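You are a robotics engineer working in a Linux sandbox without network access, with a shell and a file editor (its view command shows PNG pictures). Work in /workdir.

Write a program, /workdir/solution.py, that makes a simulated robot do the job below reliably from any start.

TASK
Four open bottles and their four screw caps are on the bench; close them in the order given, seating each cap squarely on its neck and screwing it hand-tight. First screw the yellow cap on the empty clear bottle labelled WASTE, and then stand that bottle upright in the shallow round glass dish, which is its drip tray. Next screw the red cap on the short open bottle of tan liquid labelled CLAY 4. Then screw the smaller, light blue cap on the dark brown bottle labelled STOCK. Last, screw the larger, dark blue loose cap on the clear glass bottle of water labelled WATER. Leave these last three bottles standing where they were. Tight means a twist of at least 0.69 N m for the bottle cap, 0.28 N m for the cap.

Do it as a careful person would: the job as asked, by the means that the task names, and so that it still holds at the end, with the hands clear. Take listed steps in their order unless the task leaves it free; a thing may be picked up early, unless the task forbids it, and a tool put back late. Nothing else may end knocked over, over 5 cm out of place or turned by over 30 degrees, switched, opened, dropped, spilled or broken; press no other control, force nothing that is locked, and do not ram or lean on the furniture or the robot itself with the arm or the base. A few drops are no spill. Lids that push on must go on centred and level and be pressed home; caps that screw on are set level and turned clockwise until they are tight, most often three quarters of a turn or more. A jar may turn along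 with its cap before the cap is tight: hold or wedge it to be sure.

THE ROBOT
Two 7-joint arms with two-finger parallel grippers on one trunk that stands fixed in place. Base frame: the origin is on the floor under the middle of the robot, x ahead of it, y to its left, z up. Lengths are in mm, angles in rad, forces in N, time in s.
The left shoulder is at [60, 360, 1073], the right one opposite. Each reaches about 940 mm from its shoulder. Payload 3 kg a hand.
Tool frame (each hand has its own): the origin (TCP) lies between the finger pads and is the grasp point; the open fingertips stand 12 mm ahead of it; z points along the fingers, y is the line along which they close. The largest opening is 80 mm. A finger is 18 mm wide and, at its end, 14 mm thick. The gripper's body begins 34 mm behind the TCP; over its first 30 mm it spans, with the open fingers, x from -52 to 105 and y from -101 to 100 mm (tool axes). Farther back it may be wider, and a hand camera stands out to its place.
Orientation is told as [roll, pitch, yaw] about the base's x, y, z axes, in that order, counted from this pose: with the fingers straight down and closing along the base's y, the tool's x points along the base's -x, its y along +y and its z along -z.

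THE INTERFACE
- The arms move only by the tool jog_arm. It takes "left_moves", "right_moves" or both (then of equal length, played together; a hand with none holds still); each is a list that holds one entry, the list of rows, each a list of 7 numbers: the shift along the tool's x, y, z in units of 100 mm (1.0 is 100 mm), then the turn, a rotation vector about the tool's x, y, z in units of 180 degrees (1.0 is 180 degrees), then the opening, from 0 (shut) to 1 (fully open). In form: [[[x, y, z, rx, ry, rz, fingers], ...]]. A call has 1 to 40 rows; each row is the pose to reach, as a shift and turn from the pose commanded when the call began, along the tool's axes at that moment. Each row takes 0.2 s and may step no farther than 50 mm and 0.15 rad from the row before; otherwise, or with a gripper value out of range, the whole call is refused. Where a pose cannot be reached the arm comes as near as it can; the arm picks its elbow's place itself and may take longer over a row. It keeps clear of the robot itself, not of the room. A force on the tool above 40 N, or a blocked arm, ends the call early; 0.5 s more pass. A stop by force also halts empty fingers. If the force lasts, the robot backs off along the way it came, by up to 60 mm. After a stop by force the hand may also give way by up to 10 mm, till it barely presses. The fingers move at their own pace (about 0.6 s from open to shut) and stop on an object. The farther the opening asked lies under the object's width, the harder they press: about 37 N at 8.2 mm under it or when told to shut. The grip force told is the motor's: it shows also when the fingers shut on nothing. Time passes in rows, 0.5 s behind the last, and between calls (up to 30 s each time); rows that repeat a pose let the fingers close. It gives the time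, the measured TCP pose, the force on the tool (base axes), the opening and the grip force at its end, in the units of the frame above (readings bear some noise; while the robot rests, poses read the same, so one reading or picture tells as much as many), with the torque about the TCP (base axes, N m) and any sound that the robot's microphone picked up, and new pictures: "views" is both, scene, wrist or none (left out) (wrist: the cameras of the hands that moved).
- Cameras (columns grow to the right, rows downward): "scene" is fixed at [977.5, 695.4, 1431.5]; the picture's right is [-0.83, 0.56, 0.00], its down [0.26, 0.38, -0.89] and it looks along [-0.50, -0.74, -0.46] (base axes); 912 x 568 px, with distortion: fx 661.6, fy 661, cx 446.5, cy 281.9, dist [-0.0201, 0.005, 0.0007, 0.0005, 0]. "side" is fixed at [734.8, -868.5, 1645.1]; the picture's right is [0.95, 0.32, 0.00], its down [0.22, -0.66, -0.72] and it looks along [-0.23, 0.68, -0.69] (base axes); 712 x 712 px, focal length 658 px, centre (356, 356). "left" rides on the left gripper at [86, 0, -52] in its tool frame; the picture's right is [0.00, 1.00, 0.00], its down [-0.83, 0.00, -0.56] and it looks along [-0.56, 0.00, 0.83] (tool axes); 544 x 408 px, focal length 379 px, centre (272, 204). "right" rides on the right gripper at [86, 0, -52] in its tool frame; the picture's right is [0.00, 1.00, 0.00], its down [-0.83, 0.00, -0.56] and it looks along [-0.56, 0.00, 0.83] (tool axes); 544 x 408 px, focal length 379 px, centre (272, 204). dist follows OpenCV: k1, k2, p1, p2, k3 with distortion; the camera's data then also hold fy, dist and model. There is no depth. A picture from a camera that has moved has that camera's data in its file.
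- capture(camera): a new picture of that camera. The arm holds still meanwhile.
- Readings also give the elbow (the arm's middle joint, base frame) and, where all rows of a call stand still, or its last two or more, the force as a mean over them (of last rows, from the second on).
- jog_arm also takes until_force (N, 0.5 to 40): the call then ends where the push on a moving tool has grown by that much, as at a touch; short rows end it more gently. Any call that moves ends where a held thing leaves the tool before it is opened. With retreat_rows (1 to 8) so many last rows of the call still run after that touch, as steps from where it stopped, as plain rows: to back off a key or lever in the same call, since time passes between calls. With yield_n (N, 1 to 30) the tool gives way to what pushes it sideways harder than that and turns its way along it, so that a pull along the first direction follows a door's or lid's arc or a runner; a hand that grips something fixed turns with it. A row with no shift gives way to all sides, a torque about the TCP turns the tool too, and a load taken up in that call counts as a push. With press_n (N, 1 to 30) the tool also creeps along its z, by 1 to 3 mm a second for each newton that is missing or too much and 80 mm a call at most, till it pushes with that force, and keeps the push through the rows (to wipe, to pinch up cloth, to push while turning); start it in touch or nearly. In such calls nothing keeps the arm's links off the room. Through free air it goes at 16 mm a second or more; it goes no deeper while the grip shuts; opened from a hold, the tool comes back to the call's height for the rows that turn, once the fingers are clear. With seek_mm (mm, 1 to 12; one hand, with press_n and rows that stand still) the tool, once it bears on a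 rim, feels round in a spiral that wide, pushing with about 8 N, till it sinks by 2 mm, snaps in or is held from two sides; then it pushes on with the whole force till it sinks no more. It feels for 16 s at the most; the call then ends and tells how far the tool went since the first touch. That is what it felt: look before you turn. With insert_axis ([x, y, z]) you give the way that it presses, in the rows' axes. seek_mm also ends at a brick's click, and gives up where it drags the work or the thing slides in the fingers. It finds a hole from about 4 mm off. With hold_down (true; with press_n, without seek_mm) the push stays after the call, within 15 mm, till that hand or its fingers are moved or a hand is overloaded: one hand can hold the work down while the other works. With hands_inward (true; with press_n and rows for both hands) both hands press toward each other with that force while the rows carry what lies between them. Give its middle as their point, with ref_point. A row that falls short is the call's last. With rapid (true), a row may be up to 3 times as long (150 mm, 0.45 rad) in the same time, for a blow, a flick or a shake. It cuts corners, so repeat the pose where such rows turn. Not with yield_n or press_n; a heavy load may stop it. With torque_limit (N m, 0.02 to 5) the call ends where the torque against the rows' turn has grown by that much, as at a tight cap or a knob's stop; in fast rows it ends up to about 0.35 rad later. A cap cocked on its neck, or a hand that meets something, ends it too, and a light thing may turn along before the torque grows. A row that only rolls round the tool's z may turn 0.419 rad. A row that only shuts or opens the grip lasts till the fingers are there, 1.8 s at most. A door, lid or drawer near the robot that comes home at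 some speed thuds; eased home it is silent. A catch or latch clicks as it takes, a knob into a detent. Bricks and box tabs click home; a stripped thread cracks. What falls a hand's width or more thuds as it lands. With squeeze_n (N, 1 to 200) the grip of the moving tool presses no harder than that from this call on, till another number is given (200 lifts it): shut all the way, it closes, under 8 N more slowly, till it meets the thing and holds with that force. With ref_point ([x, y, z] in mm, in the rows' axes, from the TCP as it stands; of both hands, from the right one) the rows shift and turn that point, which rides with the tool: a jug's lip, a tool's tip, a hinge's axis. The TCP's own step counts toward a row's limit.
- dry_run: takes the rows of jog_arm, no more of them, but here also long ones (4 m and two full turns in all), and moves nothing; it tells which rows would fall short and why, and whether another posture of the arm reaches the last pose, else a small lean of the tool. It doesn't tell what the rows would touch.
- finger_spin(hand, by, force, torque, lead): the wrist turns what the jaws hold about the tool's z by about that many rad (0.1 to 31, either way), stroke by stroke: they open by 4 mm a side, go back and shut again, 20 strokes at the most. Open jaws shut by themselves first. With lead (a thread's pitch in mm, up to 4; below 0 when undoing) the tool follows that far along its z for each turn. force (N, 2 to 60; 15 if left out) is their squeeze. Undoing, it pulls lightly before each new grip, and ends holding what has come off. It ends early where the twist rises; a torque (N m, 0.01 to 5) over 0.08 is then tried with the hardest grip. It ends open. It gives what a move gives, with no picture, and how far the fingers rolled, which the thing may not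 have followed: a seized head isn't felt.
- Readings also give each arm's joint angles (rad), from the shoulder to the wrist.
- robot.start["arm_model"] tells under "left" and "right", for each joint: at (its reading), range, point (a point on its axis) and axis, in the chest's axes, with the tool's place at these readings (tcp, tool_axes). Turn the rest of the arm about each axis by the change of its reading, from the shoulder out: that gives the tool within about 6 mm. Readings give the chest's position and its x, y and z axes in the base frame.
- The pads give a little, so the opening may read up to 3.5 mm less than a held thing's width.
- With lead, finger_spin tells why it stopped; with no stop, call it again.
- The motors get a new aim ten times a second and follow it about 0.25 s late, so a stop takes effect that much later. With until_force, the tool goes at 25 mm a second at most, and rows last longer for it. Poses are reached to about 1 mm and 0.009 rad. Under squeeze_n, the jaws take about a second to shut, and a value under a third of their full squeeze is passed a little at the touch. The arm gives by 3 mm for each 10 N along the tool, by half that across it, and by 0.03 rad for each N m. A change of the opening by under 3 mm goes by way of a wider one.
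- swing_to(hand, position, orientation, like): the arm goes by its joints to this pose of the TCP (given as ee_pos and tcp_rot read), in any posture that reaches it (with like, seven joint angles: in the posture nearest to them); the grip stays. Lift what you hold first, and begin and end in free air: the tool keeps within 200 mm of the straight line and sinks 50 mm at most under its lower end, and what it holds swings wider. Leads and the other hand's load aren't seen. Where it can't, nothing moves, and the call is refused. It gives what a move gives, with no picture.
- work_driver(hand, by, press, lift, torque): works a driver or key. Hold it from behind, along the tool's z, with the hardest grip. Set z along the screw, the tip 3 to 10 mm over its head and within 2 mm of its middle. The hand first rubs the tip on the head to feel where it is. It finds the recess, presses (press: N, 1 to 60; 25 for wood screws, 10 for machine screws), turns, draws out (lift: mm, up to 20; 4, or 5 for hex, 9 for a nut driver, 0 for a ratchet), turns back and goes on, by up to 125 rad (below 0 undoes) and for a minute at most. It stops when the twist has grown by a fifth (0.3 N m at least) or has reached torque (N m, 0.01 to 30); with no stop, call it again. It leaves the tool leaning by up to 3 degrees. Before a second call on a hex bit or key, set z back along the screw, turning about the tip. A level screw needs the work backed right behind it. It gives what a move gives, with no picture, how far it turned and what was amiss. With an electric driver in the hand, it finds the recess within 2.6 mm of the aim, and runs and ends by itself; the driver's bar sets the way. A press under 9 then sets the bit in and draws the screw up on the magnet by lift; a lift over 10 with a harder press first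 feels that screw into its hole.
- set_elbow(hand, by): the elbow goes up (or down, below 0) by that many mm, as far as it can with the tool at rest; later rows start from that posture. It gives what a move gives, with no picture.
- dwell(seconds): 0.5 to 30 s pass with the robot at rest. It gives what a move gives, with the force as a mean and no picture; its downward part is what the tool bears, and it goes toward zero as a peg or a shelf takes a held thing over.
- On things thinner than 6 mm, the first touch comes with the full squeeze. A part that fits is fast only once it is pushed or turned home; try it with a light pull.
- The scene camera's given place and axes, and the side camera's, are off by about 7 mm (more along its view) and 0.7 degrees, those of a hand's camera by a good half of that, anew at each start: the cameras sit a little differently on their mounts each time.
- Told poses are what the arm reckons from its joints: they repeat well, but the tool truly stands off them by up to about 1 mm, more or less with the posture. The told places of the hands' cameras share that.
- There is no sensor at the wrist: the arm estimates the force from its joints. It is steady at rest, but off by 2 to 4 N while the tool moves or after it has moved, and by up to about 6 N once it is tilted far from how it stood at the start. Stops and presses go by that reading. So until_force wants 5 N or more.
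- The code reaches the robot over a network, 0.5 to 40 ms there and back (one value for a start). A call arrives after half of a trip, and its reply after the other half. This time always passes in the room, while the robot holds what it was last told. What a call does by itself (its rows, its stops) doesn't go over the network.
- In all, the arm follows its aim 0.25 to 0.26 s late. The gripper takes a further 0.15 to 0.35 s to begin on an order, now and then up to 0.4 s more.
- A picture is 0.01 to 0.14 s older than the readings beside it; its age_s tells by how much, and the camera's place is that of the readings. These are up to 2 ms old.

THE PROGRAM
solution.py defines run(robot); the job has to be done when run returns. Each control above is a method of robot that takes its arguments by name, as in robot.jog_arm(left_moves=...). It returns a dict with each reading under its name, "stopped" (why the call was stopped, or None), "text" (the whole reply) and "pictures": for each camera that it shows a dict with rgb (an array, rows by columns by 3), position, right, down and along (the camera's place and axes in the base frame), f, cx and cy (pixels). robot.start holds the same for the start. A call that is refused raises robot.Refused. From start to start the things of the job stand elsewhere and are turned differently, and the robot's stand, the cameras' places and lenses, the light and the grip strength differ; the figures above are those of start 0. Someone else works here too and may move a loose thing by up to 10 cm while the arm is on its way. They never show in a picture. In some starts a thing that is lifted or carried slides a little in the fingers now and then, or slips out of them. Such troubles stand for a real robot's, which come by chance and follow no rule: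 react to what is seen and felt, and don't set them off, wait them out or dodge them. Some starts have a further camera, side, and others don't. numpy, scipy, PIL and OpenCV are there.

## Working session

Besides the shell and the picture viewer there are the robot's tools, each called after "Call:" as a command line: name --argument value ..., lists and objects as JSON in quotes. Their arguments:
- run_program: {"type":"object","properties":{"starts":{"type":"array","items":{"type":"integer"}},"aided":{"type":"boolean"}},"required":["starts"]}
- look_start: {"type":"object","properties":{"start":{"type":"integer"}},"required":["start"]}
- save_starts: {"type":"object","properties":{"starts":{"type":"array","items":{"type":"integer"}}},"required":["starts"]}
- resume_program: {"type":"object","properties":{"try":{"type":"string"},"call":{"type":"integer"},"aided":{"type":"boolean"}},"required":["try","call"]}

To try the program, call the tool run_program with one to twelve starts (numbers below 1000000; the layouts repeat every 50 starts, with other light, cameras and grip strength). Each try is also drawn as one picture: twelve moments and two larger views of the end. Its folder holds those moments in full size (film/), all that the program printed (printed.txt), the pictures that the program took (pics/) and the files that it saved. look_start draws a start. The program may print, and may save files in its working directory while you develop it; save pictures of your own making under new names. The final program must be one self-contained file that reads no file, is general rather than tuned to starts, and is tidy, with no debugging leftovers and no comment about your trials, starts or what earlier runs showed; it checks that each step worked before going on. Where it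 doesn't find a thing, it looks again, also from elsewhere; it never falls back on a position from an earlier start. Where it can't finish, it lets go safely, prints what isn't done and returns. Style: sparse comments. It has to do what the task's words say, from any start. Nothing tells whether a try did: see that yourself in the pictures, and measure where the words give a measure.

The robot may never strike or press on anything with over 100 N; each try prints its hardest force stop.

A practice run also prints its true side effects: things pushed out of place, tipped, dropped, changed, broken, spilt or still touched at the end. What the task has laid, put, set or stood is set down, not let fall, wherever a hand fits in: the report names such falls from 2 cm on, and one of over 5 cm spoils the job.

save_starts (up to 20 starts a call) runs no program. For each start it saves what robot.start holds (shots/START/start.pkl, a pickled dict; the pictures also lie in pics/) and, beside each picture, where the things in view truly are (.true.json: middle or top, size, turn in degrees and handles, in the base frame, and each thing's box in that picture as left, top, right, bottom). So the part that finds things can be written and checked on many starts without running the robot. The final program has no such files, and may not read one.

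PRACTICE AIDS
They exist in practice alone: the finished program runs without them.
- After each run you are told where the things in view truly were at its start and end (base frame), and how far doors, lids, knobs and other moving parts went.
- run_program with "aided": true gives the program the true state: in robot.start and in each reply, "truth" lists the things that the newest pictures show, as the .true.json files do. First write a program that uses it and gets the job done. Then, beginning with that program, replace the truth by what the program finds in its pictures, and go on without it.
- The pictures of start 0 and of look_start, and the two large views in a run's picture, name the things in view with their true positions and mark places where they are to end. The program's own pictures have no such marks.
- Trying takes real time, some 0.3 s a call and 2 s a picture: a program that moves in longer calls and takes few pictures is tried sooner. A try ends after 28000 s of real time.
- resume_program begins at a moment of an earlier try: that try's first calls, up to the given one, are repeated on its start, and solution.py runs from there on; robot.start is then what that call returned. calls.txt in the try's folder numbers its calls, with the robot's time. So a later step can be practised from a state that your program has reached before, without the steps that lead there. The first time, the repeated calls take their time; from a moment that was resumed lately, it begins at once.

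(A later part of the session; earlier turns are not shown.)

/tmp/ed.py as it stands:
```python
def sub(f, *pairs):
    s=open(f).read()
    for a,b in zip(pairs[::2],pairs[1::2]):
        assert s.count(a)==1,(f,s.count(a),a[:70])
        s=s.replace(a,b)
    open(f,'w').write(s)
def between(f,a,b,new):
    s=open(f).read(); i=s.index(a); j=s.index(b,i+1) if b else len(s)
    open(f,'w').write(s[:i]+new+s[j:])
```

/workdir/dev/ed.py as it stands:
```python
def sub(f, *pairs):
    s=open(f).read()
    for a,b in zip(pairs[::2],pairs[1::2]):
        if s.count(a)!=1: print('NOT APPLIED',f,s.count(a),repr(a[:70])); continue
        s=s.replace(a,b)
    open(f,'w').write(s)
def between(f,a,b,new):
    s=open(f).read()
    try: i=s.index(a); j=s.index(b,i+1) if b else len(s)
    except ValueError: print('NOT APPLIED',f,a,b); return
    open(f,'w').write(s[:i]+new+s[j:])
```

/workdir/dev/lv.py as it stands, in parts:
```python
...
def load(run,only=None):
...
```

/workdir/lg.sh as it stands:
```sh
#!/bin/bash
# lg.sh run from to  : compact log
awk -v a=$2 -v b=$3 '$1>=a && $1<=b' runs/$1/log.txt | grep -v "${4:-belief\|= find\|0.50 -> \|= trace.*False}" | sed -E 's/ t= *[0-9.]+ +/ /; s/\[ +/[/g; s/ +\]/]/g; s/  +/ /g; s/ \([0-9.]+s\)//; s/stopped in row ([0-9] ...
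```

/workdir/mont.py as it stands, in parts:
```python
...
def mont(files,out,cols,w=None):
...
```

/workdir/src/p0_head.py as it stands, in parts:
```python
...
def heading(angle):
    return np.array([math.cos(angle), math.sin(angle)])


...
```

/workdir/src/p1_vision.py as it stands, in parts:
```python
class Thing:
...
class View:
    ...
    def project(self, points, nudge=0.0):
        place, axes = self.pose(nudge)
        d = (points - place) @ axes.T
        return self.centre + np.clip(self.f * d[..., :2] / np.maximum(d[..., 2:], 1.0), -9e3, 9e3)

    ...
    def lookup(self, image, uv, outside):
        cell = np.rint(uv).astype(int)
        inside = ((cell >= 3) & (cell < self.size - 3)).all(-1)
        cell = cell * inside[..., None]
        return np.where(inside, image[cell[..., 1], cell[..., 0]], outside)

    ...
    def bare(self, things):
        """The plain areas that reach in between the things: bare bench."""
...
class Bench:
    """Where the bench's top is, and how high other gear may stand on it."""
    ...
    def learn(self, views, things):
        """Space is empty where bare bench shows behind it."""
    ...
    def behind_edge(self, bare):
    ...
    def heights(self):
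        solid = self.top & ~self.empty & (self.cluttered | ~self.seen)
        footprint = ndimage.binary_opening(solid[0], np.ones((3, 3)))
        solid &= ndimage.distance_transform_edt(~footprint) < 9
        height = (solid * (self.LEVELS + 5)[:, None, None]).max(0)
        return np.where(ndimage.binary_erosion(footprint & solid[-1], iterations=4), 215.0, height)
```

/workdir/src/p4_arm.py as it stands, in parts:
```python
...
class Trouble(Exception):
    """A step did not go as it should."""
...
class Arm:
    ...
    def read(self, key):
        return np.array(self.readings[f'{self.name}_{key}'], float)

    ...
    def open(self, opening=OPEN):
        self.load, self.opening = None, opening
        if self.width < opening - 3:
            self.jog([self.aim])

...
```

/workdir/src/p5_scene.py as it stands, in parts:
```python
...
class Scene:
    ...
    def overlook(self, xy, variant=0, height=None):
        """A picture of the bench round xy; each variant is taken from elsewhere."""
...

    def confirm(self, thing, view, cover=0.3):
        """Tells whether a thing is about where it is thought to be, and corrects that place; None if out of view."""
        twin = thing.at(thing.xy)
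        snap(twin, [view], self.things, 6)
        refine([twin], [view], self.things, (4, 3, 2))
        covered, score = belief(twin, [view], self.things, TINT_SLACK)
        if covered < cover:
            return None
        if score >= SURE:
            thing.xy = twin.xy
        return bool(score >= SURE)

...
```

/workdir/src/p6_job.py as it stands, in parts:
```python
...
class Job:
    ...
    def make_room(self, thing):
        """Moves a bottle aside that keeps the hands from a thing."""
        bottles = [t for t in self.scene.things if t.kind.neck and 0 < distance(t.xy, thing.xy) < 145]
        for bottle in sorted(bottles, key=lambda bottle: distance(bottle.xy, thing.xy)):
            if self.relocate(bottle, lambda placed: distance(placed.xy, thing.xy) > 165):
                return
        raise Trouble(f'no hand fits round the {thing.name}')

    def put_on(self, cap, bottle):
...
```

```bash
cd /workdir && ls runs/027_start310 && cat runs/027_start310/printed.txt | head -30 && W=220 ./lg.sh 027_start310 0 70 | head -150
```

```text
calls.txt
film
film.png
log.txt
pics
printed.txt
solution.py
view004.png
view006.png
view008.png
view010.png
view013.png
view015.png
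view018.png
view020.png
view022.png
view024.png
view029.png
view031.png
view034.png
view037.png
view039.png
view044.png
view046.png
view048.png
view050.png
view053.png
view056.png
view059.png
view064.png
view066.png
view068.png
view073.png
view087.png
view089.png
view093.png
view095.png
view099.png
view102.png
view107.png
view109.png
view113.png
view115.png
view118.png
view120.png
views.pkl
!! 59 make_room no hand fits round the yellow cap
!! 89 make_room no hand fits round the WASTE bottle
!! 95 make_room no hand fits round the WASTE bottle
!! 102 make_room no hand fits round the WASTE bottle
!! 109 make_room no hand fits round the WASTE bottle
!! 115 make_room no hand fits round the WASTE bottle
!! 120 make_room no hand fits round the WASTE bottle
Stopped: no hand fits round the WASTE bottle.
Not done: tighten the yellow cap; stand the WASTE bottle in the dish; put the red cap on the CLAY 4 bottle; tighten the red cap; leave the CLAY 4 bottle where it was; put the light blue cap on the STOCK bottle; tighten the light blue cap; leave the STOCK bottle where it was; put the dark blue cap on the WATER bottle; tighten the dark blue cap; leave the WATER bottle where it was; check the place of the WASTE bottle; check the place of the CLAY 4 bottle; check the place of the STOCK bottle
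real 309 s, cpu 26 s, calls 121, views 38
 0 >> placing WASTE bottle@None^0.0
 0 >> placing CLAY 4 bottle@None^0.0
 0 >> placing STOCK bottle@None^0.0
 0 >> placing WATER bottle@None^0.0
 0 >> placing WASTE bottle@None^0.0
 0 >> placing CLAY 4 bottle@None^0.0
 0 >> placing STOCK bottle@None^0.0
 0 >> survey 
 0 >> overlook [680. 420.] 0
 1 r 15 p=[425.8 -584.8 1289.1] r=[0.2 -0.1 -31.5] F=[2.3 3.1 1.4] M=[-0.45 0.18 -0.03] w=79.9 g=0.0 q3=-0.5
 2 swi r 0 p=[426.8 -584.3 1289.8] r=[0.2 0. -31.5] F=[1.5 1. 1.8] M=[-0.2 0.16 -0.03] w=79.9 g=0.0 q3=-0.1
 3 l 4 p=[545.5 407.2 1291.3] r=[-0.1 6.8 5.5] F=[-0.1 1.1 -0.9] M=[-0.14 -0.12 -0.09] w=79.9 g=0.1 q3=0.0
 4 l 2 view p=[546. 407.5 1289.9] r=[-0.1 6.9 5.6] F=[0.7 0.8 -0.8] M=[-0.1 -0.08 -0.05] w=79.9 g=0.1 q3=0.0
 4 >> overlook [680. 240.] 0
 5 l 4 p=[548.1 264.8 1289.8] r=[0.3 6.7 -10.9] F=[0. 3.4 0.5] M=[-0.45 -0.03 -0.02] w=79.9 g=0.1 q3=0.2
 6 l 2 view p=[547.8 265.3 1290.1] r=[0.1 6.6 -10.9] F=[1.9 1.9 -0.7] M=[-0.23 0.08 -0.01] w=79.9 g=0.0 q3=0.2
 6 >> overlook [680. 60.] 0
 7 l 4 p=[559.1 118.3 1289.8] r=[0.2 7. -25.7] F=[0.4 3.3 -0.1] M=[-0.42 -0.08 0.02] w=79.9 g=0.1 q3=0.3
 8 l 2 view p=[558.8 118.3 1289.9] r=[0.1 6.9 -25.7] F=[-0.2 0.7 0.5] M=[-0.05 0.03 -0.02] w=79.9 g=0.1 q3=0.3
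 8 >> overlook [680. -60.] 0
 9 l 3 p=[568.5 16. 1288.6] r=[0.2 6.7 -34.2] F=[-0.1 0.1 0.8] M=[-0.02 -0.03 -0.22] w=79.9 g=0.1 q3=0.4
 10 l 2 view p=[568.9 15.7 1289.4] r=[0.1 6.7 -34.1] F=[0.4 0.8 0.] M=[0.04 0. -0.1] w=79.9 g=0.0 q3=0.4
 10 >> overlook [680. -240.] 0
 11 l 14 p=[425.7 584.8 1290.4] r=[-0.2 -0.1 31.4] F=[1.1 -0.9 -1.5] M=[0.08 0.11 -0.14] w=79.9 g=0.1 q3=-0.2
 12 r 8 p=[547.7 -265.8 1289.1] r=[-0.4 7.1 10.9] F=[2.5 0.6 2.6] M=[-0.13 0.27 -0.12] w=79.9 g=0.0 q3=0.3
 13 r 2 view p=[547.7 -265.6 1289.2] r=[-0.3 7.1 10.8] F=[2.7 0.3 2.6] M=[-0.1 0.22 -0.09] w=79.9 g=0.0 q3=0.3
 13 >> overlook [680. -440.] 0
 14 r 4 p=[546.3 -423.7 1289.3] r=[0.3 7.1 -7.5] F=[2. 2.6 2.8] M=[-0.47 0.28 -0.11] w=79.9 g=0.1 q3=0.1
 15 r 2 view p=[546.4 -423.2 1289.2] r=[0.1 7.1 -7.4] F=[2.2 1.6 3.1] M=[-0.33 0.28 -0.09] w=79.9 g=0.1 q3=0.1
 15 >> overlook [280. 0.] 0
 16 r 2 p=[489.8 -384.8 1289.8] r=[-0.1 0.1 -3.4] F=[2.7 0. 2.4] M=[-0.19 0.19 -0.06] w=79.9 g=0.0 q3=0.2
 17 l 14 p=[238.2 68.7 1290.1] r=[0. 6.8 -58.3] F=[0.9 1.3 0.6] M=[-0.15 0.06 -0.11] w=79.9 g=0.1 q3=0.5
 18 l 2 view p=[238.2 68.6 1290.1] r=[0. 6.8 -58.3] F=[1.4 1.7 0.5] M=[-0.19 0.12 -0.08] w=79.9 g=0.2 q3=0.5
 18 >> overlook [480. 525.] 0
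 19 l 11 p=[376. 484.9 1290.6] r=[-0.2 6.9 21.5] F=[1.2 -0.2 -1.4] M=[-0.01 0. -0.16] w=79.9 g=0.1 q3=-0.1
 20 l 2 view p=[377.4 484.4 1290.1] r=[0. 6.9 21.3] F=[-1. 0.1 -1.4] M=[-0.11 -0.21 -0.03] w=79.9 g=0.0 q3=-0.1
 20 >> overlook [280. 700.] 0
 21 l 5 p=[244.5 646.5 1289.9] r=[-0.3 6.8 57.1] F=[-0.9 -0.3 -0.7] M=[-0.14 -0.19 0.] w=79.9 g=0.0 q3=-0.3
 22 l 2 view p=[244.8 646.2 1289.7] r=[0. 6.8 57.] F=[-1.6 1.4 -0.8] M=[-0.32 -0.35 0.09] w=79.9 g=0.1 q3=-0.3
 22 >> overlook [680. 875.] 0
 23 l 8 p=[542.6 760.4 1289.8] r=[0.1 6.8 39.9] F=[-0.7 0.8 0.9] M=[-0.15 0.02 -0.08] w=79.9 g=0.0 q3=-0.4
 24 l 2 view p=[542.4 760.9 1290.1] r=[0. 6.8 40.] F=[0.5 -0.6 -1.4] M=[0.08 0.06 -0.02] w=79.9 g=0.1 q3=-0.4
 24 >> study (view4, view6, view8, view10, view13, view15, view18, view20)
 25 l 9 p=[154.6 779.7 1290.] r=[-0.1 0.1 77.2] F=[-1.1 -0.1 -0.2] M=[-0.06 -0.22 -0.13] w=79.9 g=0.1 q3=-0.5
 26 swi l 0 p=[154.9 779.6 1290.1] r=[0.2 -0.3 77.2] F=[-1.9 -0.3 0.3] M=[-0.04 -0.16 -0.11] w=79.9 g=0.0 q3=-0.1
 27 r 17 p=[652.4 117.2 1093.3] r=[0. 0.2 124.8] F=[0.5 0.2 1.2] M=[-0.15 0.02 -0.01] w=79.9 g=0.0 q3=0.5
 28 r 1 p=[652.8 117.9 1094.9] r=[0.2 -0.3 124.9] F=[2.4 0.1 1.2] M=[-0.06 0.16 -0.07] w=79.9 g=0.0 q3=0.5
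 29 r 2 view p=[653.1 117.7 1094.8] r=[0.2 -0.3 124.8] F=[2.2 0.1 1.9] M=[-0.05 0.15 -0.04] w=79.9 g=0.0 q3=0.5
 30 r 14 p=[492.5 223.4 1180.6] r=[-0.1 -0.1 -128.8] F=[1.8 0.6 1.] M=[-0.09 0.11 0.] w=79.9 g=0.1 q3=0.7
 31 r 2 view p=[492.6 223.4 1180.7] r=[-0.1 -0.1 -128.8] F=[2.3 0.8 1.1] M=[-0.11 0.13 0.] w=79.9 g=0.0 q3=0.7
 32 r 3 p=[527. 241.4 1096.5] r=[-0.1 -0.1 -130.3] F=[2.2 1.5 0.7] M=[-0.26 0.35 0.05] w=79.9 g=0.0 q3=0.7
 33 r 1 p=[528.7 240. 1094.1] r=[-0.1 -0.1 -130.3] F=[1.1 0.8 1.6] M=[-0.08 0.23 0.11] w=79.9 g=0.1 q3=0.7
 34 r 2 view p=[528.6 240.1 1094.3] r=[-0.1 -0.1 -130.3] F=[1. 0.5 1.9] M=[-0.06 0.23 0.12] w=79.9 g=0.0 q3=0.7
 35 r 4 p=[404.4 278.5 1179.6] r=[0.2 0.2 -149.6] F=[2.3 0.2 0.4] M=[-0.11 0.18 -0.02] w=79.9 g=0.0 q3=0.7
 36 r 1 p=[403. 280.7 1179.6] r=[-0.4 -0.1 -148.8] F=[1.2 1.2 0.6] M=[-0.18 0.16 0.06] w=79.9 g=0.1 q3=0.7
 37 r 2 view p=[403.2 280.5 1179.6] r=[-0.4 -0.1 -148.8] F=[1.7 1.2 0.3] M=[-0.18 0.22 0.] w=79.9 g=0.0 q3=0.7
 38 r 6 p=[407. 299.7 1139.7] r=[-0.5 -0.2 -102.6] F=[0.1 -0.3 1.1] M=[-0.11 0. -0.02] w=79.9 g=0.2 q3=0.7
 39 r 2 view p=[407.1 299.5 1139.7] r=[-0.4 -0.2 -102.7] F=[0.2 -0.1 2.5] M=[-0.1 -0.04 0.] w=79.9 g=0.0 q3=0.7
 40 r 20 p=[524.7 -89.1 1237.8] r=[0.4 -0.4 95.5] F=[1.4 2.1 0.6] M=[-0.18 0.02 -0.03] w=79.9 g=0.1 q3=0.5
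 41 r 10 p=[481.1 -253.1 1288.5] r=[0.5 0.2 14.5] F=[1.6 3. -0.3] M=[-0.42 0.08 -0.08] w=79.9 g=0.0 q3=0.4
 42 r 1 p=[477.3 -254.5 1289.3] r=[-0.3 0.3 14.6] F=[1.3 1.1 -0.5] M=[-0.11 0.09 -0.04] w=79.9 g=0.0 q3=0.4
 43 l 13 p=[205. 714.6 1095.3] r=[-0.3 -0.1 -18.] F=[0.3 1.6 0.7] M=[-0.21 -0.1 -0.18] w=79.9 g=0.1 q3=-0.3
 44 l 2 view p=[204.8 714.4 1095.5] r=[-0.3 -0.2 -17.9] F=[0.2 1.3 0.2] M=[-0.18 -0.13 -0.18] w=79.9 g=0.0 q3=-0.3
 45 l 14 p=[212.4 607.2 1180.7] r=[0.1 -0.2 -119.2] F=[0.6 0. -2.3] M=[-0.04 0.02 -0.21] w=79.9 g=0.0 q3=-0.4
 46 l 2 view p=[212.5 607.3 1180.7] r=[0.1 -0.2 -119.1] F=[0.7 0.6 -1.6] M=[-0.13 -0.06 -0.21] w=79.9 g=0.1 q3=-0.4
 47 l 6 p=[394.6 632.1 1096.] r=[0.4 0. -138.5] F=[-0.4 1. 1.4] M=[-0.17 0.01 -0.11] w=79.9 g=0.1 q3=-0.5
 48 l 2 view p=[394.3 632.2 1096.1] r=[0.4 0.1 -138.4] F=[1.7 0.3 -1.5] M=[-0.07 0.26 -0.09] w=79.9 g=0.0 q3=-0.5
 49 l 6 p=[345.5 460.8 1181.1] r=[0.2 0. -129.2] F=[0.1 0.4 0.1] M=[-0.07 -0.08 -0.25] w=79.9 g=0.1 q3=-0.2
 50 l 2 view p=[345.6 460.9 1181.4] r=[0.3 -0.3 -129.3] F=[-1. 0.1 0.1] M=[-0.05 -0.06 -0.23] w=79.9 g=0.1 q3=-0.2
 51 l 6 p=[523.1 515.1 1142.6] r=[0.3 0. -176.4] F=[-0.6 -0.3 -0.7] M=[-0.09 -0.11 -0.1] w=79.9 g=0.0 q3=-0.4
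 52 l 1 p=[523.6 516.1 1140.1] r=[0.2 0.1 -176.1] F=[0.1 1.4 1.4] M=[-0.22 0.04 -0.03] w=79.9 g=0.0 q3=-0.4
 53 l 2 view p=[523.3 516.2 1139.8] r=[0.2 0.1 -176.1] F=[-0.9 0.7 0.2] M=[-0.13 -0.06 0.04] w=79.9 g=0.0 q3=-0.4
 53 >> put_on yellow cap@[204.78 713.69]^0.0 WASTE bottle@[343.53 460.95]^0.0
 53 >> review [343.53 460.95] [204.78 713.69]
 53 >> overlook [298.88 587.32] 0
 54 l 20 p=[362. 588.5 1250.2] r=[-0.2 5.2 -12.8] F=[0.1 2. -1.2] M=[-0.21 0. -0.19] w=79.9 g=0.0 q3=-0.1
 55 l 7 p=[306.6 594.7 1289.6] r=[-0.3 6.6 44.] F=[0.4 0.7 -1.5] M=[-0.17 -0.14 -0.1] w=79.9 g=0.1 q3=-0.1
 56 l 2 view p=[306.9 594.6 1289.4] r=[-0.2 6.7 43.8] F=[-0.1 1.5 -0.8] M=[-0.2 -0.11 -0.04] w=79.9 g=0.0 q3=-0.1
 56 >> overlook [559.99 299.43] 0
 57 l 7 p=[428.2 316.3 1289.6] r=[-0.1 6.6 -6.4] F=[-0.4 2. -0.7] M=[-0.33 -0.14 -0.09] w=79.9 g=0.1 q3=0.3
 58 l 1 p=[426.8 315.8 1289.5] r=[0.2 7. -6.9] F=[0.2 1.4 -0.4] M=[-0.27 0.08 -0.08] w=79.9 g=0.1 q3=0.3
 59 l 2 view p=[426.2 315.1 1289.4] r=[0.2 7. -6.9] F=[-0.1 0.3 -0.7] M=[-0.12 -0.03 -0.04] w=79.9 g=0.1 q3=0.3
 59 >> empty_hands 
 59 >> capping yellow cap@[204.93 713.87]^0.0
 59 >> bring_together yellow cap@[204.93 713.87]^0.0 WASTE bottle@[343.73 460.75]^0.0
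 59 >> make_room yellow cap@[204.93 713.87]^0.0
 59 !! TROUBLE make_room Trouble('no hand fits round the yellow cap')
 59 >> recover 
 59 >> let_go left
 60 l 14 p=[157.2 779.6 1291.6] r=[0. 0. 77.2] F=[0.5 1.3 -2.6] M=[-0.31 -0.05 0.04] w=71.9 g=0.1 q3=-0.3
 61 l 1 p=[153.5 779.5 1289.6] r=[0. 0. 77.2] F=[1.2 2.4 0.4] M=[-0.3 0. -0.11] w=71.9 g=0.1 q3=-0.3
 61 >> let_go right
 61 >> put_on yellow cap@[204.93 713.87]^0.0 WASTE bottle@[343.73 460.75]^0.0
 61 >> review [343.73 460.75] [204.93 713.87]
 61 >> overlook [298.97 587.31] 0
 62 l 6 p=[304.9 594.9 1288.3] r=[0.3 6.8 43.5] F=[-0.7 3.2 -0.1] M=[-0.38 -0.06 0.] w=71.9 g=0.0 q3=-0.0
 63 l 1 p=[307.3 594.4 1290.5] r=[0.1 6.8 43.6] F=[-2.6 -0.5 0.5] M=[-0.03 -0.41 -0.1] w=71.9 g=0.0 q3=-0.0
 64 l 2 view p=[307.2 594.5 1290.3] r=[0.1 6.8 43.7] F=[-1.6 0.8 1.6] M=[-0.15 -0.29 -0.09] w=71.9 g=0.0 q3=-0.0
 64 >> overlook [560.36 299.48] 0
 65 l 7 p=[427. 315.3 1291.5] r=[-0.2 7. -7.1] F=[0.6 1.7 1.4] M=[-0.25 0.09 -0.08] w=71.9 g=0.0 q3=0.3
 66 l 2 view p=[427.6 315.7 1291.8] r=[-0.2 7. -7.] F=[2.4 2. -1.4] M=[-0.31 0.27 -0.08] w=71.9 g=0.0 q3=0.3
 66 >> empty_hands 
 66 >> capping yellow cap@[204.89 713.57]^0.0
 66 = capping yellow cap@[204.89 713.57]^0.0 -> (-1.61, Stroke(left tilt 20 89..-11)) 
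 66 >> grasp left yellow cap@[204.89 713.57]^0.0 -1.61 0.35
 66 >> hover left yellow cap@[204.89 713.57]^0.0 -1.61 0.35
 67 l 13 p=[204.9 712.2 1086.] r=[-0.1 19.7 -92.2] F=[0.9 0.3 1.2] M=[-0.17 0.09 -0.04] w=71.9 g=0.0 q3=-0.6
 68 l 2 view p=[205. 712.3 1085.9] r=[-0.1 19.7 -92.2] F=[-0.3 0.7 0.] M=[-0.12 -0.01 -0.16] w=71.9 g=0.0 q3=-0.6
 68 = confirm yellow cap@[204.89 713.57]^0.0 view68 -> True yellow cap@[205.2 713.27]^0.0
 68 >> grip left yellow cap@[205.2 713.27]^0.0 [205.2 713.27 919.]
 69 l 4 uf9 p=[205.4 712. 919.9] r=[0. 19.8 -92.1] F=[-1. -0.3 0.7] M=[-0.06 -0.04 -0.22] w=71.9 g=0.0 q3=-0.9
 70 l 1 p=[205.5 712.1 919.8] r=[-0.1 19.8 -92.1] F=[-1.2 0.2 1.] M=[-0.13 -0.1 -0.22] w=55.4 g=42.0 q3=-0.9
 70 >> seat Stroke(left tilt 20 89..-11) yellow cap@[205.54 713.26]^0.0 WASTE bottle@[343.65 460.44]^0.0
 70 >> hover left WASTE bottle@[343.65 460.44]^0.0 1.56 0.35
```

```bash
cd /workdir && OMP_NUM_THREADS=1 python3 dev/lv.py 3 027_start310:20,22,56,59,120,m
```

```text
(no output)
```

View /workdir/v/m.png

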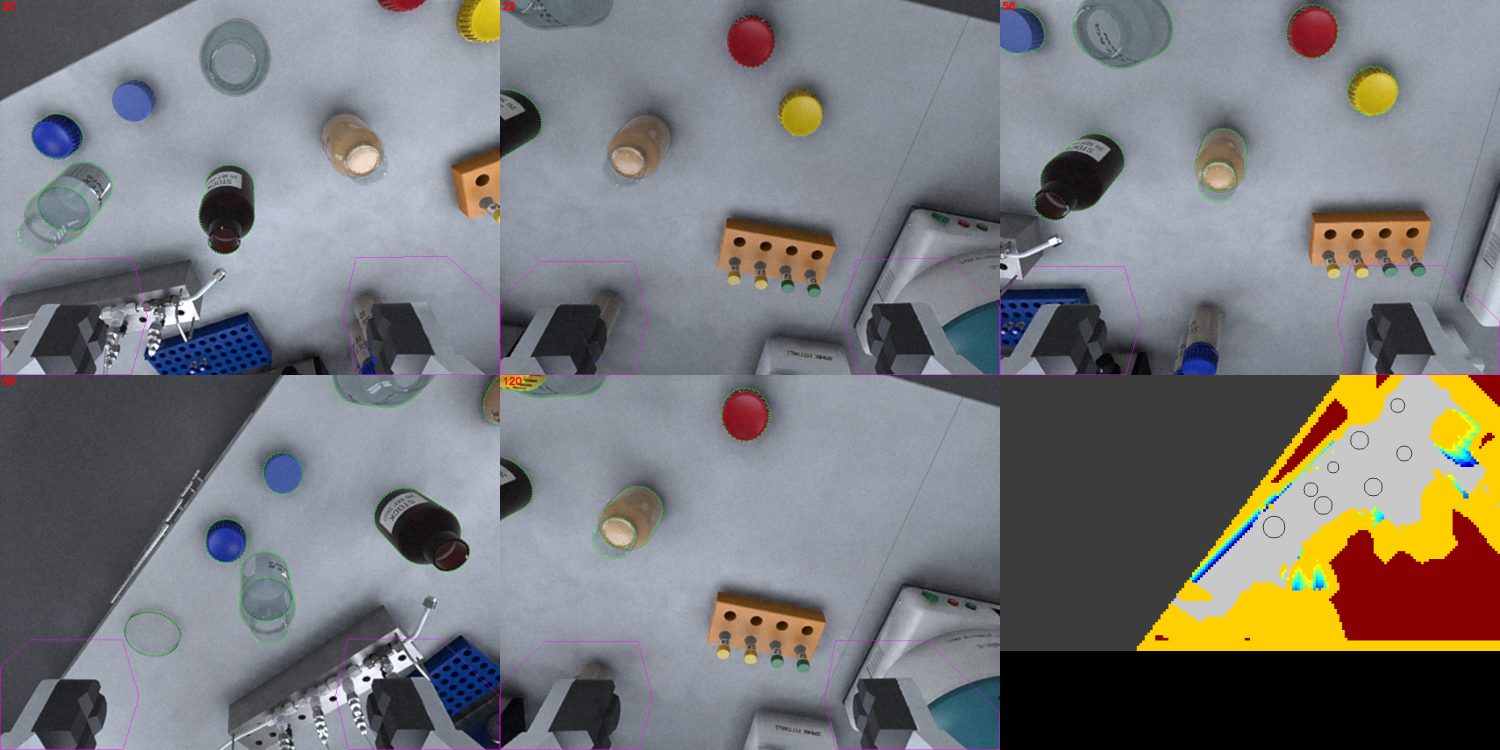

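```bash
cd /workdir && cat > dev/b1.py <<'E'
import sys
sys.argv=['x']; __name__='m'
exec(open('dev/lv.py').read())
V,D=load('027_start310',[4,6,8,10,13,15,18,20,22,24,29,31,34,37,39,44,46,48,50,53,56])
things=list(V[56].T.values()); mounts={'left':V[56].mount}
B=Bench(); ims=[]; allb=np.zeros(B.grid.shape,bool)
for n,v in V.items():
    if n==56: continue
    m=v.bare(things); b=v.lookup(m,v.project(B.voxels[0]),False); allb|=b
    if n in (22,24,44,46,48):
        im=v.bgr.copy(); im[m]=im[m]*0.7+np.array([0,70,0]); cv2.putText(im,str(n),(5,20),0,.7,(0,0,255),2); ims.append(im)
im=cv2.resize((allb*200).astype(np.uint8),None,fx=4,fy=4,interpolation=0); ims.append(cv2.cvtColor(im,8))
mont.mont(ims,'v/m.png',3,500)
E
OMP_NUM_THREADS=1 python3 dev/b1.py
```

```text
(no output)
```

View /workdir/v/m.png

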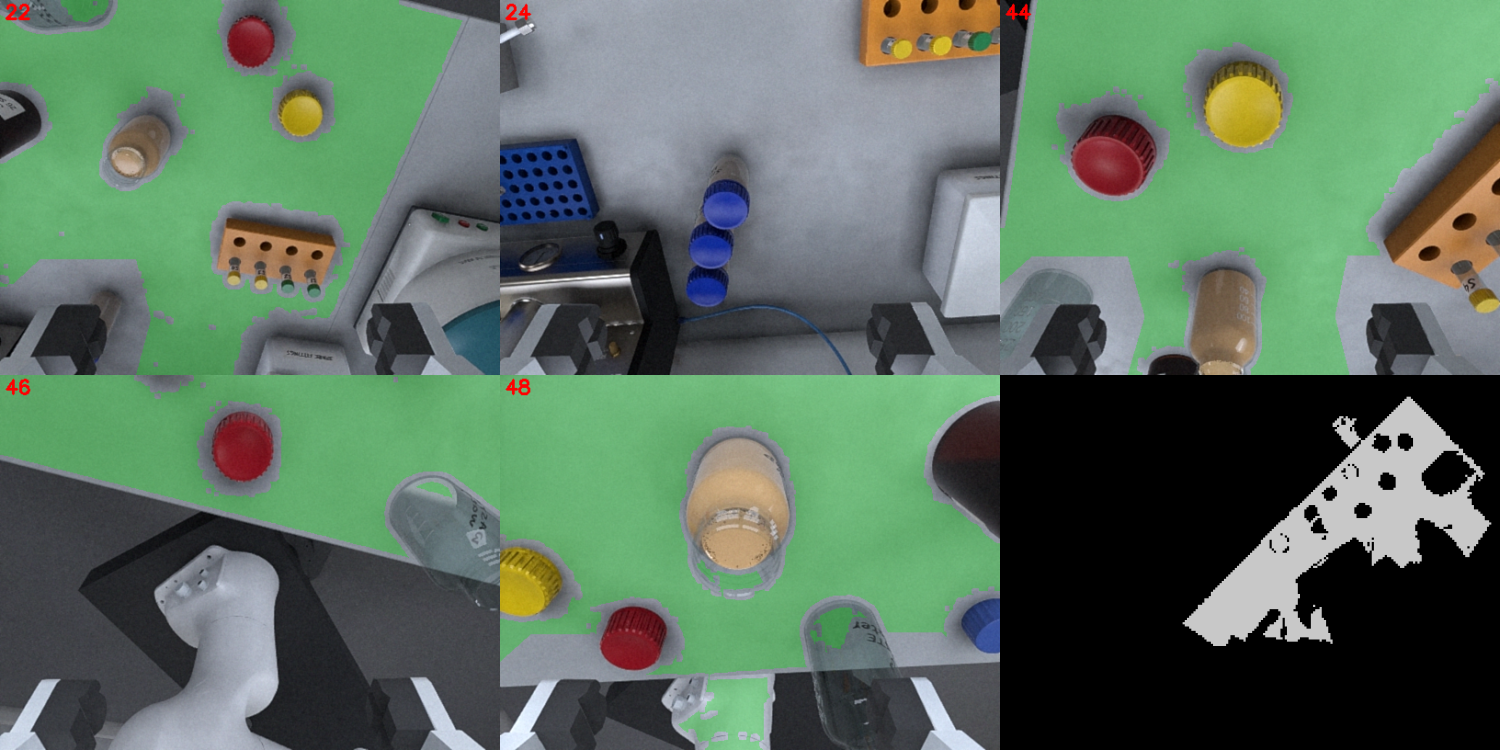

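```bash
cd /workdir && cat > /tmp/e.py <<'E'
exec(open('dev/ed.py').read())
between('src/p1_vision.py','    def behind_edge(self, bare):','    def heights(self):','''    def behind_edge(self, bare):
        """The front edge is the line that faces the robot with most bare bench behind it and least before it."""
        points, depths = self.grid.xy[bare], np.arange(0, 900, 2.0)
        x, y = points.mean(0)
        normals = [heading(angle) for angle in math.atan2(y, x) + np.radians(np.arange(-70, 70.1, 0.5))]
        counts = [np.searchsorted(np.sort(points @ normal), depths + [[-30], [0], [30]]) for normal in normals]
        gains = np.diff(counts, 2, axis=1)[:, 0]
        normal, depth = np.unravel_index(gains.argmax(), gains.shape)
        return self.grid.xy @ normals[normal] > depths[depth]

''')
E
cat dev/ed.py; python3 /tmp/e.py; grep -n -A14 'def behind_edge' src/p1_vision.py
cat > dev/b2.py <<'E'
import sys
runs=sys.argv[1:]; __name__='m'
exec(open('dev/lv.py').read())
def line(top,g):
    e=top&~ndimage.binary_erosion(top,border_value=1); p=g.xy[e]; c=p.mean(0); n=np.linalg.svd(p-c)[2][1]; n*=np.sign(n@c); return n,n@c
for run in runs:
    run=run.split('/')[1]
    try:
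        D=pickle.load(open(f'runs/{run}/views.pkl','rb'))
        log=open(f'runs/{run}/log.txt').read().split('\n')
        if not any('>> study' in l for l in log): continue
        end=int(next(l for l in log if '>> put_on' in l).split()[0])
        ns=[d['n'] for d in D['views'] if d['n']<=end]
        V,D=load(run,ns)
    except Exception as e: continue
    later=[d for d in D['views'] if d['n']>end]
    things=[Thing(n,xy) for n,xy,*_ in later[0]['things']]
    for v in V.values():
        m=[d['mount'] for d in later if d['arm']==v.d['arm']]
        if m: v.mount=m[0]
    B=Bench(); B.learn(list(V.values()),things)
    (n0,d0),(n1,d1)=line(D['top'],B.grid),line(B.top,B.grid)
    P=np.array([t.xy for t in things])
    print(int(run.split('start')[1])%50,run,'old %.1f %.0f new %.1f %.0f  diff %.0f..%.0f mindepth %.0f'%(math.degrees(math.atan2(n0[1],n0[0])),d0,math.degrees(math.atan2(n1[1],n1[0])),d1,*np.percentile((P@n1-d1)-(P@n0-d0),[0,100]),(P@n1-d1).min()),flush=True)
E
nproc; ls -d runs/016_* runs/023_* runs/025_* runs/027_* | OMP_NUM_THREADS=1 xargs -n 6 -P 4 python3 dev/b2.py | sort -n
```

```text
def sub(f, *pairs):
    s=open(f).read()
    for a,b in zip(pairs[::2],pairs[1::2]):
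        if s.count(a)!=1: print('NOT APPLIED',f,s.count(a),repr(a[:70])); continue
        s=s.replace(a,b)
    open(f,'w').write(s)
def between(f,a,b,new):
    s=open(f).read()
    try: i=s.index(a); j=s.index(b,i+1) if b else len(s)
    except ValueError: print('NOT APPLIED',f,a,b); return
    open(f,'w').write(s[:i]+new+s[j:])
465:    def behind_edge(self, bare):
466-        """The front edge is the line that faces the robot with most bare bench behind it and least before it."""
467-        points, depths = self.grid.xy[bare], np.arange(0, 900, 2.0)
468-        x, y = points.mean(0)
469-        normals = [heading(angle) for angle in math.atan2(y, x) + np.radians(np.arange(-70, 70.1, 0.5))]
470-        counts = [np.searchsorted(np.sort(points @ normal), depths + [[-30], [0], [30]]) for normal in normals]
471-        gains = np.diff(counts, 2, axis=1)[:, 0]
472-        normal, depth = np.unravel_index(gains.argmax(), gains.shape)
473-        return self.grid.xy @ normals[normal] > depths[depth]
474-
475-    def heights(self):
476-        solid = self.top & ~self.empty & (self.cluttered | ~self.seen)
477-        footprint = ndimage.binary_opening(solid[0], np.ones((3, 3)))
478-        solid &= ndimage.distance_transform_edt(~footprint) < 9
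479-        height = (solid * (self.LEVELS + 5)[:, None, None]).max(0)
2
0 016_start50 old 0.0 560 new -0.2 559  diff 0..3 mindepth 24
0 025_start200 old 0.0 560 new 0.0 560  diff 0..0 mindepth 22
1 023_start201 old 0.0 560 new -0.1 559  diff 0..2 mindepth 53
1 027_start301 old 0.0 560 new 0.0 560  diff 0..0 mindepth 52
2 016_start52 old 0.0 560 new -0.2 559  diff 0..3 mindepth 30
2 023_start202 old 0.0 560 new 0.0 560  diff 0..0 mindepth 27
3 023_start203 old 0.0 560 new -0.2 559  diff 0..3 mindepth 55
4 023_start204 old 0.0 560 new 0.0 560  diff 0..0 mindepth 59
5 027_start305 old 0.0 560 new -0.1 559  diff 0..2 mindepth 61
6 016_start56 old 0.0 610 new 0.0 610  diff 0..0 mindepth 31
6 025_start206 old 0.0 610 new -0.1 609  diff 0..2 mindepth 33
7 027_start307 old 0.0 510 new 0.0 510  diff 0..0 mindepth 32
8 016_start58 old 0.0 510 new -0.2 508  diff 0..3 mindepth 61
8 023_start208 old 0.0 510 new -0.1 509  diff 0..2 mindepth 61
9 027_start309 old 0.0 510 new 0.0 510  diff 0..0 mindepth 59
10 016_start60 old 45.0 509 new 45.3 510  diff -3..1 mindepth 59
10 025_start210 old 45.0 509 new 45.0 509  diff 0..0 mindepth 59
10 027_start310 old 53.2 375 new 45.3 510  diff -178..-77 mindepth 59
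11 016_start61 old 0.0 560 new 0.0 560  diff 0..0 mindepth 34
11 023_start211 old 0.0 560 new -0.2 558  diff 0..3 mindepth 35
12 016_start62 old 0.0 510 new 0.1 509  diff -0..2 mindepth 60
12 023_start212 old 0.0 510 new 0.0 510  diff 0..0 mindepth 59
13 016_start63 old 0.0 560 new -0.0 560  diff 0..1 mindepth 60
13 023_start213 old 0.0 560 new 0.0 560  diff 0..0 mindepth 61
14 023_start214 old 0.0 560 new -0.1 559  diff 0..3 mindepth 40
14 027_start314 old 0.0 560 new 0.0 560  diff 0..0 mindepth 39
15 025_start215 old 0.0 610 new -0.1 610  diff 0..1 mindepth 28
16 027_start316 old 0.0 610 new 0.0 610  diff 0..0 mindepth 51
17 023_start217 old 0.0 560 new 0.0 560  diff 0..0 mindepth 47
18 027_start318 old 0.0 560 new -0.2 558  diff 0..2 mindepth 62
19 023_start219 old 0.0 560 new -0.1 560  diff 0..1 mindepth 40
20 025_start220 old 0.0 560 new -0.2 559  diff 0..3 mindepth 25
21 023_start221 old 0.0 560 new 0.0 560  diff 0..0 mindepth 60
22 025_start222 old 0.0 510 new 0.0 510  diff 0..0 mindepth 60
23 027_start323 old 0.0 560 new 0.0 560  diff 0..0 mindepth 18
24 025_start224 old 0.0 560 new 0.0 560  diff 0..0 mindepth 60
25 016_start25 old 0.0 560 new -0.2 559  diff 0..3 mindepth 61
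25 025_start225 old 0.0 560 new 0.0 560  diff 0..0 mindepth 60
26 016_start26 old 0.0 560 new -0.2 559  diff 0..3 mindepth 51
26 025_start226 old 0.0 560 new 0.0 560  diff 0..0 mindepth 50
26 027_start226 old 0.0 560 new -0.3 562  diff -3..1 mindepth 48
27 025_start227 old 0.0 510 new -0.2 508  diff 0..3 mindepth 56
27 027_start327 old 0.0 510 new -0.5 511  diff -4..4 mindepth 53
28 016_start78 old 0.0 610 new -0.1 609  diff 0..1 mindepth 60
28 025_start228 old 0.0 610 new 0.0 610  diff 0..0 mindepth 59
28 027_start328 old 0.0 610 new -0.2 612  diff -3..-0 mindepth 58
29 016_start29 old 0.0 510 new 0.1 510  diff -0..1 mindepth 57
29 025_start229 old 0.0 510 new -0.2 509  diff 0..2 mindepth 59
```

```bash
cd /workdir && cat > /tmp/e.py <<'E'
exec(open('dev/ed.py').read())
sub('src/p1_vision.py','normals[normal] > depths[depth]\n','normals[normal] > depths[depth] + 3\n')
sub('src/p5_scene.py','''    def confirm(self, thing, view, cover=0.3):''','''    def map_again(self, xy):
        self.bench.learn([self.overlook(xy, variant) for variant in (1, 3, 2)], self.things)

    def confirm(self, thing, view, cover=0.3):''')
sub('src/p6_job.py','''                return
        raise Trouble(f'no hand fits round the {thing.name}')''','''                return
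        self.scene.map_again(thing.xy)
        raise Trouble(f'no hand fits round the {thing.name}')''')
E
python3 /tmp/e.py; ./build.sh dbg; cat src/p4_arm.py
```

```text
1976 solution.py


CRUISE = 235.0
LOOKOUT = 390.0
PITCH = 4.0


class Trouble(Exception):
    """A step did not go as it should."""


def euler_angles(tool):
    R = tool @ TOOL_DOWN
    if abs(R[2, 0]) > 0.99999:
        return [0.0, -math.copysign(math.pi / 2, R[2, 0]), math.atan2(-R[0, 1], R[1, 1])]
    return Rot.from_matrix(R).as_euler('xyz').tolist()


class Arm:
    """Moves one arm. readings is shared by both arms; aim is the pose last commanded."""

    def __init__(self, robot, name, readings):
        self.robot, self.name, self.readings = robot, name, readings
        self.side = 1 if name == 'left' else -1
        self.chain = Chain(robot.start['arm_model'][name], robot.start)
        self.mount = np.zeros(6)
        self.aim = self.tcp, self.tool
        self.opening = OPEN
        self.load = self.load_offset = self.load_axis = self.load_width = None

    def read(self, key):
        return np.array(self.readings[f'{self.name}_{key}'], float)

    @property
    def tcp(self):
        return self.read('ee_pos')

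    @property
    def tool(self):
        return Rot.from_euler('xyz', self.read('tcp_rot')).as_matrix() @ TOOL_DOWN

    @property
    def width(self):
        return float(self.read('gripper_width'))

    def twist(self, xy):
        """The torque on the hand about the upright axis through xy."""
        return float(self.read('moment')[2] + np.cross(self.tcp - above(xy, 0), self.read('ft_force'))[2] / 1000)

    def bearing(self, xy):
        return math.atan2(xy[1] - self.chain.shoulder[1], xy[0] - self.chain.shoulder[0])

    def range_to(self, xy):
        return distance(xy, self.chain.shoulder)

    def polar(self, bearing, reach):
        return self.chain.shoulder[:2] + reach * heading(bearing)

    def yaw_offsets(self):
        """The yaws, counted from the bearing, that the wrist allows."""
        return np.sort(self.side * YAW_STEP * np.arange(-20, 11))

    def reaches(self, tcp, tool, extra=0.0):
        line = tcp - 207 * tool[:, 2] - self.chain.shoulder
        along = line @ tool[:, 2]
        wrist = math.hypot(along, np.linalg.norm(line - along * tool[:, 2]) - 88)
        return WRIST_REACH[0] < wrist < WRIST_REACH[1] + extra

    def natural(self, tcp, tool):
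        q, _ = self.chain.postures(tcp, tool, 240)
        return q[np.argmin(q[:, 2] ** 2 + 0.3 * q[:, 4] ** 2 + 0.1 * q[:, 0] ** 2)] if len(q) else None

    def at_ease(self, tcp, tool):
        q = self.natural(tcp, tool)
        return q is not None and abs(q[2]) < 0.8 and np.minimum(q - self.chain.lo, self.chain.hi - q).min() > 0.25

    def jog(self, poses, **options):
        origin, axes = self.aim
        rows = [np.r_[(p - origin) @ axes / 100, Rot.from_matrix(axes.T @ R).as_rotvec() / math.pi,
                      self.opening / OPEN].tolist() for p, R in poses]
        reply = self.robot.jog_arm(**{f'{self.name}_moves': [rows]}, **options)
        self.readings.update(reply)
        self.aim = (self.tcp, self.tool) if reply['stopped'] else poses[-1]
        if self.load:
            self.track_load('left the tool' in (reply['stopped'] or ''))
        return reply

    def track_load(self, gone=False):
        thing, foot = self.load, self.tcp + self.tool @ self.load_offset
        thing.xy, thing.foot = foot[:2], foot[2] - BENCH
        if gone or self.width < self.load_width - 7:
            self.load, thing.foot, thing.astray = None, 0.0, not thing.kind.neck
            raise Trouble(f'the {thing.name} slipped out of the fingers')

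    def attach(self, thing, axis=UP):
        self.load, self.load_axis, self.load_width = thing, axis @ self.tool, self.width
        self.load_offset = (above(thing.xy, thing.foot) - self.tcp) @ self.tool

    def level_tilt(self):
        """The hand's tilt at which its load is upright."""
        return math.atan2(self.load_axis[0], -self.load_axis[2])

    def follow(self, way, step=45.0, turn=0.145, rest=0, **options):
        """Goes through the poses in straight lines; tells whether it was stopped."""
        places, tools = (np.array(part) for part in zip(self.aim, *way))
        spins = Rot.from_matrix(tools[:-1].transpose(0, 2, 1) @ tools[1:]).as_rotvec()
        shifts = np.diff(places, axis=0)
        rows = np.maximum(np.linalg.norm(shifts, axis=1) / step, np.linalg.norm(spins, axis=1) / turn)
        clock = np.r_[0, np.cumsum(rows + 1e-6)]
        poses = []
        for t in np.interp(np.linspace(0, clock[-1], max(1, math.ceil(clock[-1] - 0.02)) + 1)[1:], clock,
                           np.arange(len(clock))):
            k = min(int(t), len(way) - 1)
            poses.append((places[k] + (t - k) * shifts[k], tools[k] @ Rot.from_rotvec((t - k) * spins[k]).as_matrix()))
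        poses += poses[-1:] * rest
        while poses:
            turned = [Rot.from_matrix(self.aim[1].T @ R).magnitude() > 2.9 for _, R in poses[:40]]
            count = (turned + [True]).index(True)
            if self.jog(poses[:count], **options)['stopped']:
                return True
            poses = poses[count:]
        return False

    def go(self, way, **options):
        """A move through free air, which has to arrive."""
        stopped = self.follow(way, **options)
        askew = Rot.from_matrix(self.tool.T @ self.aim[1]).magnitude()
        if stopped or np.linalg.norm(self.tcp - self.aim[0]) > 12 or askew > 0.1:
            self.aim = self.tcp, self.tool
            raise Trouble(f'the {self.name} hand did not get through')
        if np.linalg.norm(self.tcp - self.aim[0]) > 1.8 or askew > 0.015:
            self.aim = self.tcp, self.tool
            self.follow(way[-1:], **options)

    def shifted(self, shift):
        return [(self.aim[0] + shift, self.aim[1])]

    def touch_down(self, depth, force=6.0):
        """Lowers the hand gently; tells whether it met something."""
        return self.follow(self.shifted(-depth * UP), step=2.0, until_force=force)

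    def land(self, level):
        """Lowers the load till it stands; tells whether it does so at this level."""
        level += self.load.kind.radius * np.linalg.norm((self.tool @ self.load_axis)[:2])
        if self.load.foot > level + 22:
            self.follow(self.shifted((level + 18 - self.load.foot) * UP), until_force=8)
        for leeway in (2.5, 5.5):
            touched = self.touch_down(self.load.foot - level + 9)
            if not touched or self.load.foot < level + leeway:
                return touched
        return False

    def within_reach(self, bearing, reach, height, offset, tilt):
        tool = from_above(bearing + offset, tilt)
        while reach > 500 and not self.reaches(above(self.polar(bearing, reach), height), tool, 9):
            reach -= 1
        return above(self.polar(bearing, reach), height), tool

    def station(self):
        """The aim as bearing, reach, height, yaw from the bearing, and tilt."""
        p, R = self.aim
        bearing, wrist = self.bearing(p), self.side * self.read('joint angles')[6]
        offset = wrist + wrap(math.atan2(-R[0, 1], R[1, 1]) - bearing - wrist)
        return np.array([bearing, self.range_to(p), p[2] - BENCH, offset, math.asin(R[2, 0])])

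    def sweep(self, first, last):
        count = math.ceil(max(np.linalg.norm((last - first)[:3] * [first[1], 1, 1]) / 33,
                              math.hypot(last[0] + last[3] - first[0] - first[3], last[4] - first[4]) / 0.13, 0.1))
        return [self.within_reach(*station) for station in np.linspace(first, last, count + 1)[1:]]

    def climb(self, height, xy=None, **options):
        """Goes straight up or down, as far as the arm's reach allows that."""
        first = self.station()
        if xy is not None:
            first[3] += first[0] - self.bearing(xy)
            first[:2] = self.bearing(xy), self.range_to(xy)
        self.go([self.within_reach(*first)] + self.sweep(first, np.r_[first[:2], height, first[3:]]), **options)

    def travel(self, xy, height, yaw, tilt):
        """Goes up, over all that stands on the bench, and down to a pose above it."""
        first = self.station()
        last = np.array([self.bearing(xy), self.range_to(xy), height, yaw - self.bearing(xy), tilt])
        if np.abs((last - first) * [500, 1, 1, 100, 100]).max() < 2:
            return
        stations = [first] + [np.r_[end[:2], CRUISE, end[3:]] for end in (first, last) if end[2] < CRUISE] + [last]
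        self.go([pose for pair in zip(stations, stations[1:]) for pose in self.sweep(*pair)])

    def swing(self, pose, posture=None, tries=3):
        posture = self.natural(*pose) if posture is None else posture
        if posture is None:
            raise Trouble(f'the {self.name} arm has no posture for its next pose')
        try:
            self.readings.update(self.robot.swing_to(hand=self.name, position=pose[0].tolist(),
                                                     orientation=euler_angles(pose[1]), like=posture.tolist()))
        except self.robot.Refused:
            if tries == 1:
                raise
            return self.swing(pose, posture, tries - 1)
        self.aim = self.tcp, self.tool
        if self.load:
            self.track_load()
        if np.linalg.norm(self.tcp - pose[0]) > 12:
            raise Trouble(f'the {self.name} arm did not swing round')

    def unwind(self):
        """The elbow creeps sideways as the hand goes to and fro; this brings it upright again."""
        if abs(self.read('joint angles')[2]) > 0.45:
            self.swing(self.aim)

    def escape(self, xy, height, yaw, tilt):
        """Gets out of a posture in which rows fall short: up by single rows, then by the joints."""
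        for _ in range(10):
            self.aim = self.tcp, self.tool
            if self.tcp[2] < BENCH + CRUISE + 40:
                inward = -25 * heading(self.bearing(self.tcp)) * (self.tcp[2] > BENCH + 185)
                self.follow(self.shifted(np.r_[inward, 35.0]))
        self.swing((above(xy, height), from_above(yaw, tilt)))

    def screw(self, xy, angle, turn=0.14, pitch=PITCH, **options):
        """Turns clockwise about the upright axis through xy, sinking with the thread."""
        origin, axes = self.aim
        lever, way = self.tcp - above(xy, 0), []
        for a in np.linspace(0, angle, math.ceil(abs(angle) / turn) + 1)[1:]:
            spin = Rot.from_rotvec(-a * UP).as_matrix()
            way.append((origin + spin @ lever - lever - pitch * a / (2 * math.pi) * UP, spin @ axes))
        return self.follow(way, turn=turn, **options)

    def open(self, opening=OPEN):
        self.load, self.opening = None, opening
        if self.width < opening - 3:
            self.jog([self.aim])

    def shut(self, width):
        """Shuts the fingers on something that should be this wide."""
        self.opening = 0.0
        self.jog([self.aim])
        if abs(self.width - width) > 5:
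            self.jog([self.aim] * 5)
        if abs(self.width - width) > 5:
            raise Trouble(f'the {self.name} fingers shut to {self.width:.0f} mm, not {width:.0f} mm')

    def look(self):
        picture = self.jog([self.aim] * 2, views='wrist')['pictures'][self.name]
        return View(picture, self.mount, self.tcp, self.tool, self.width)
```

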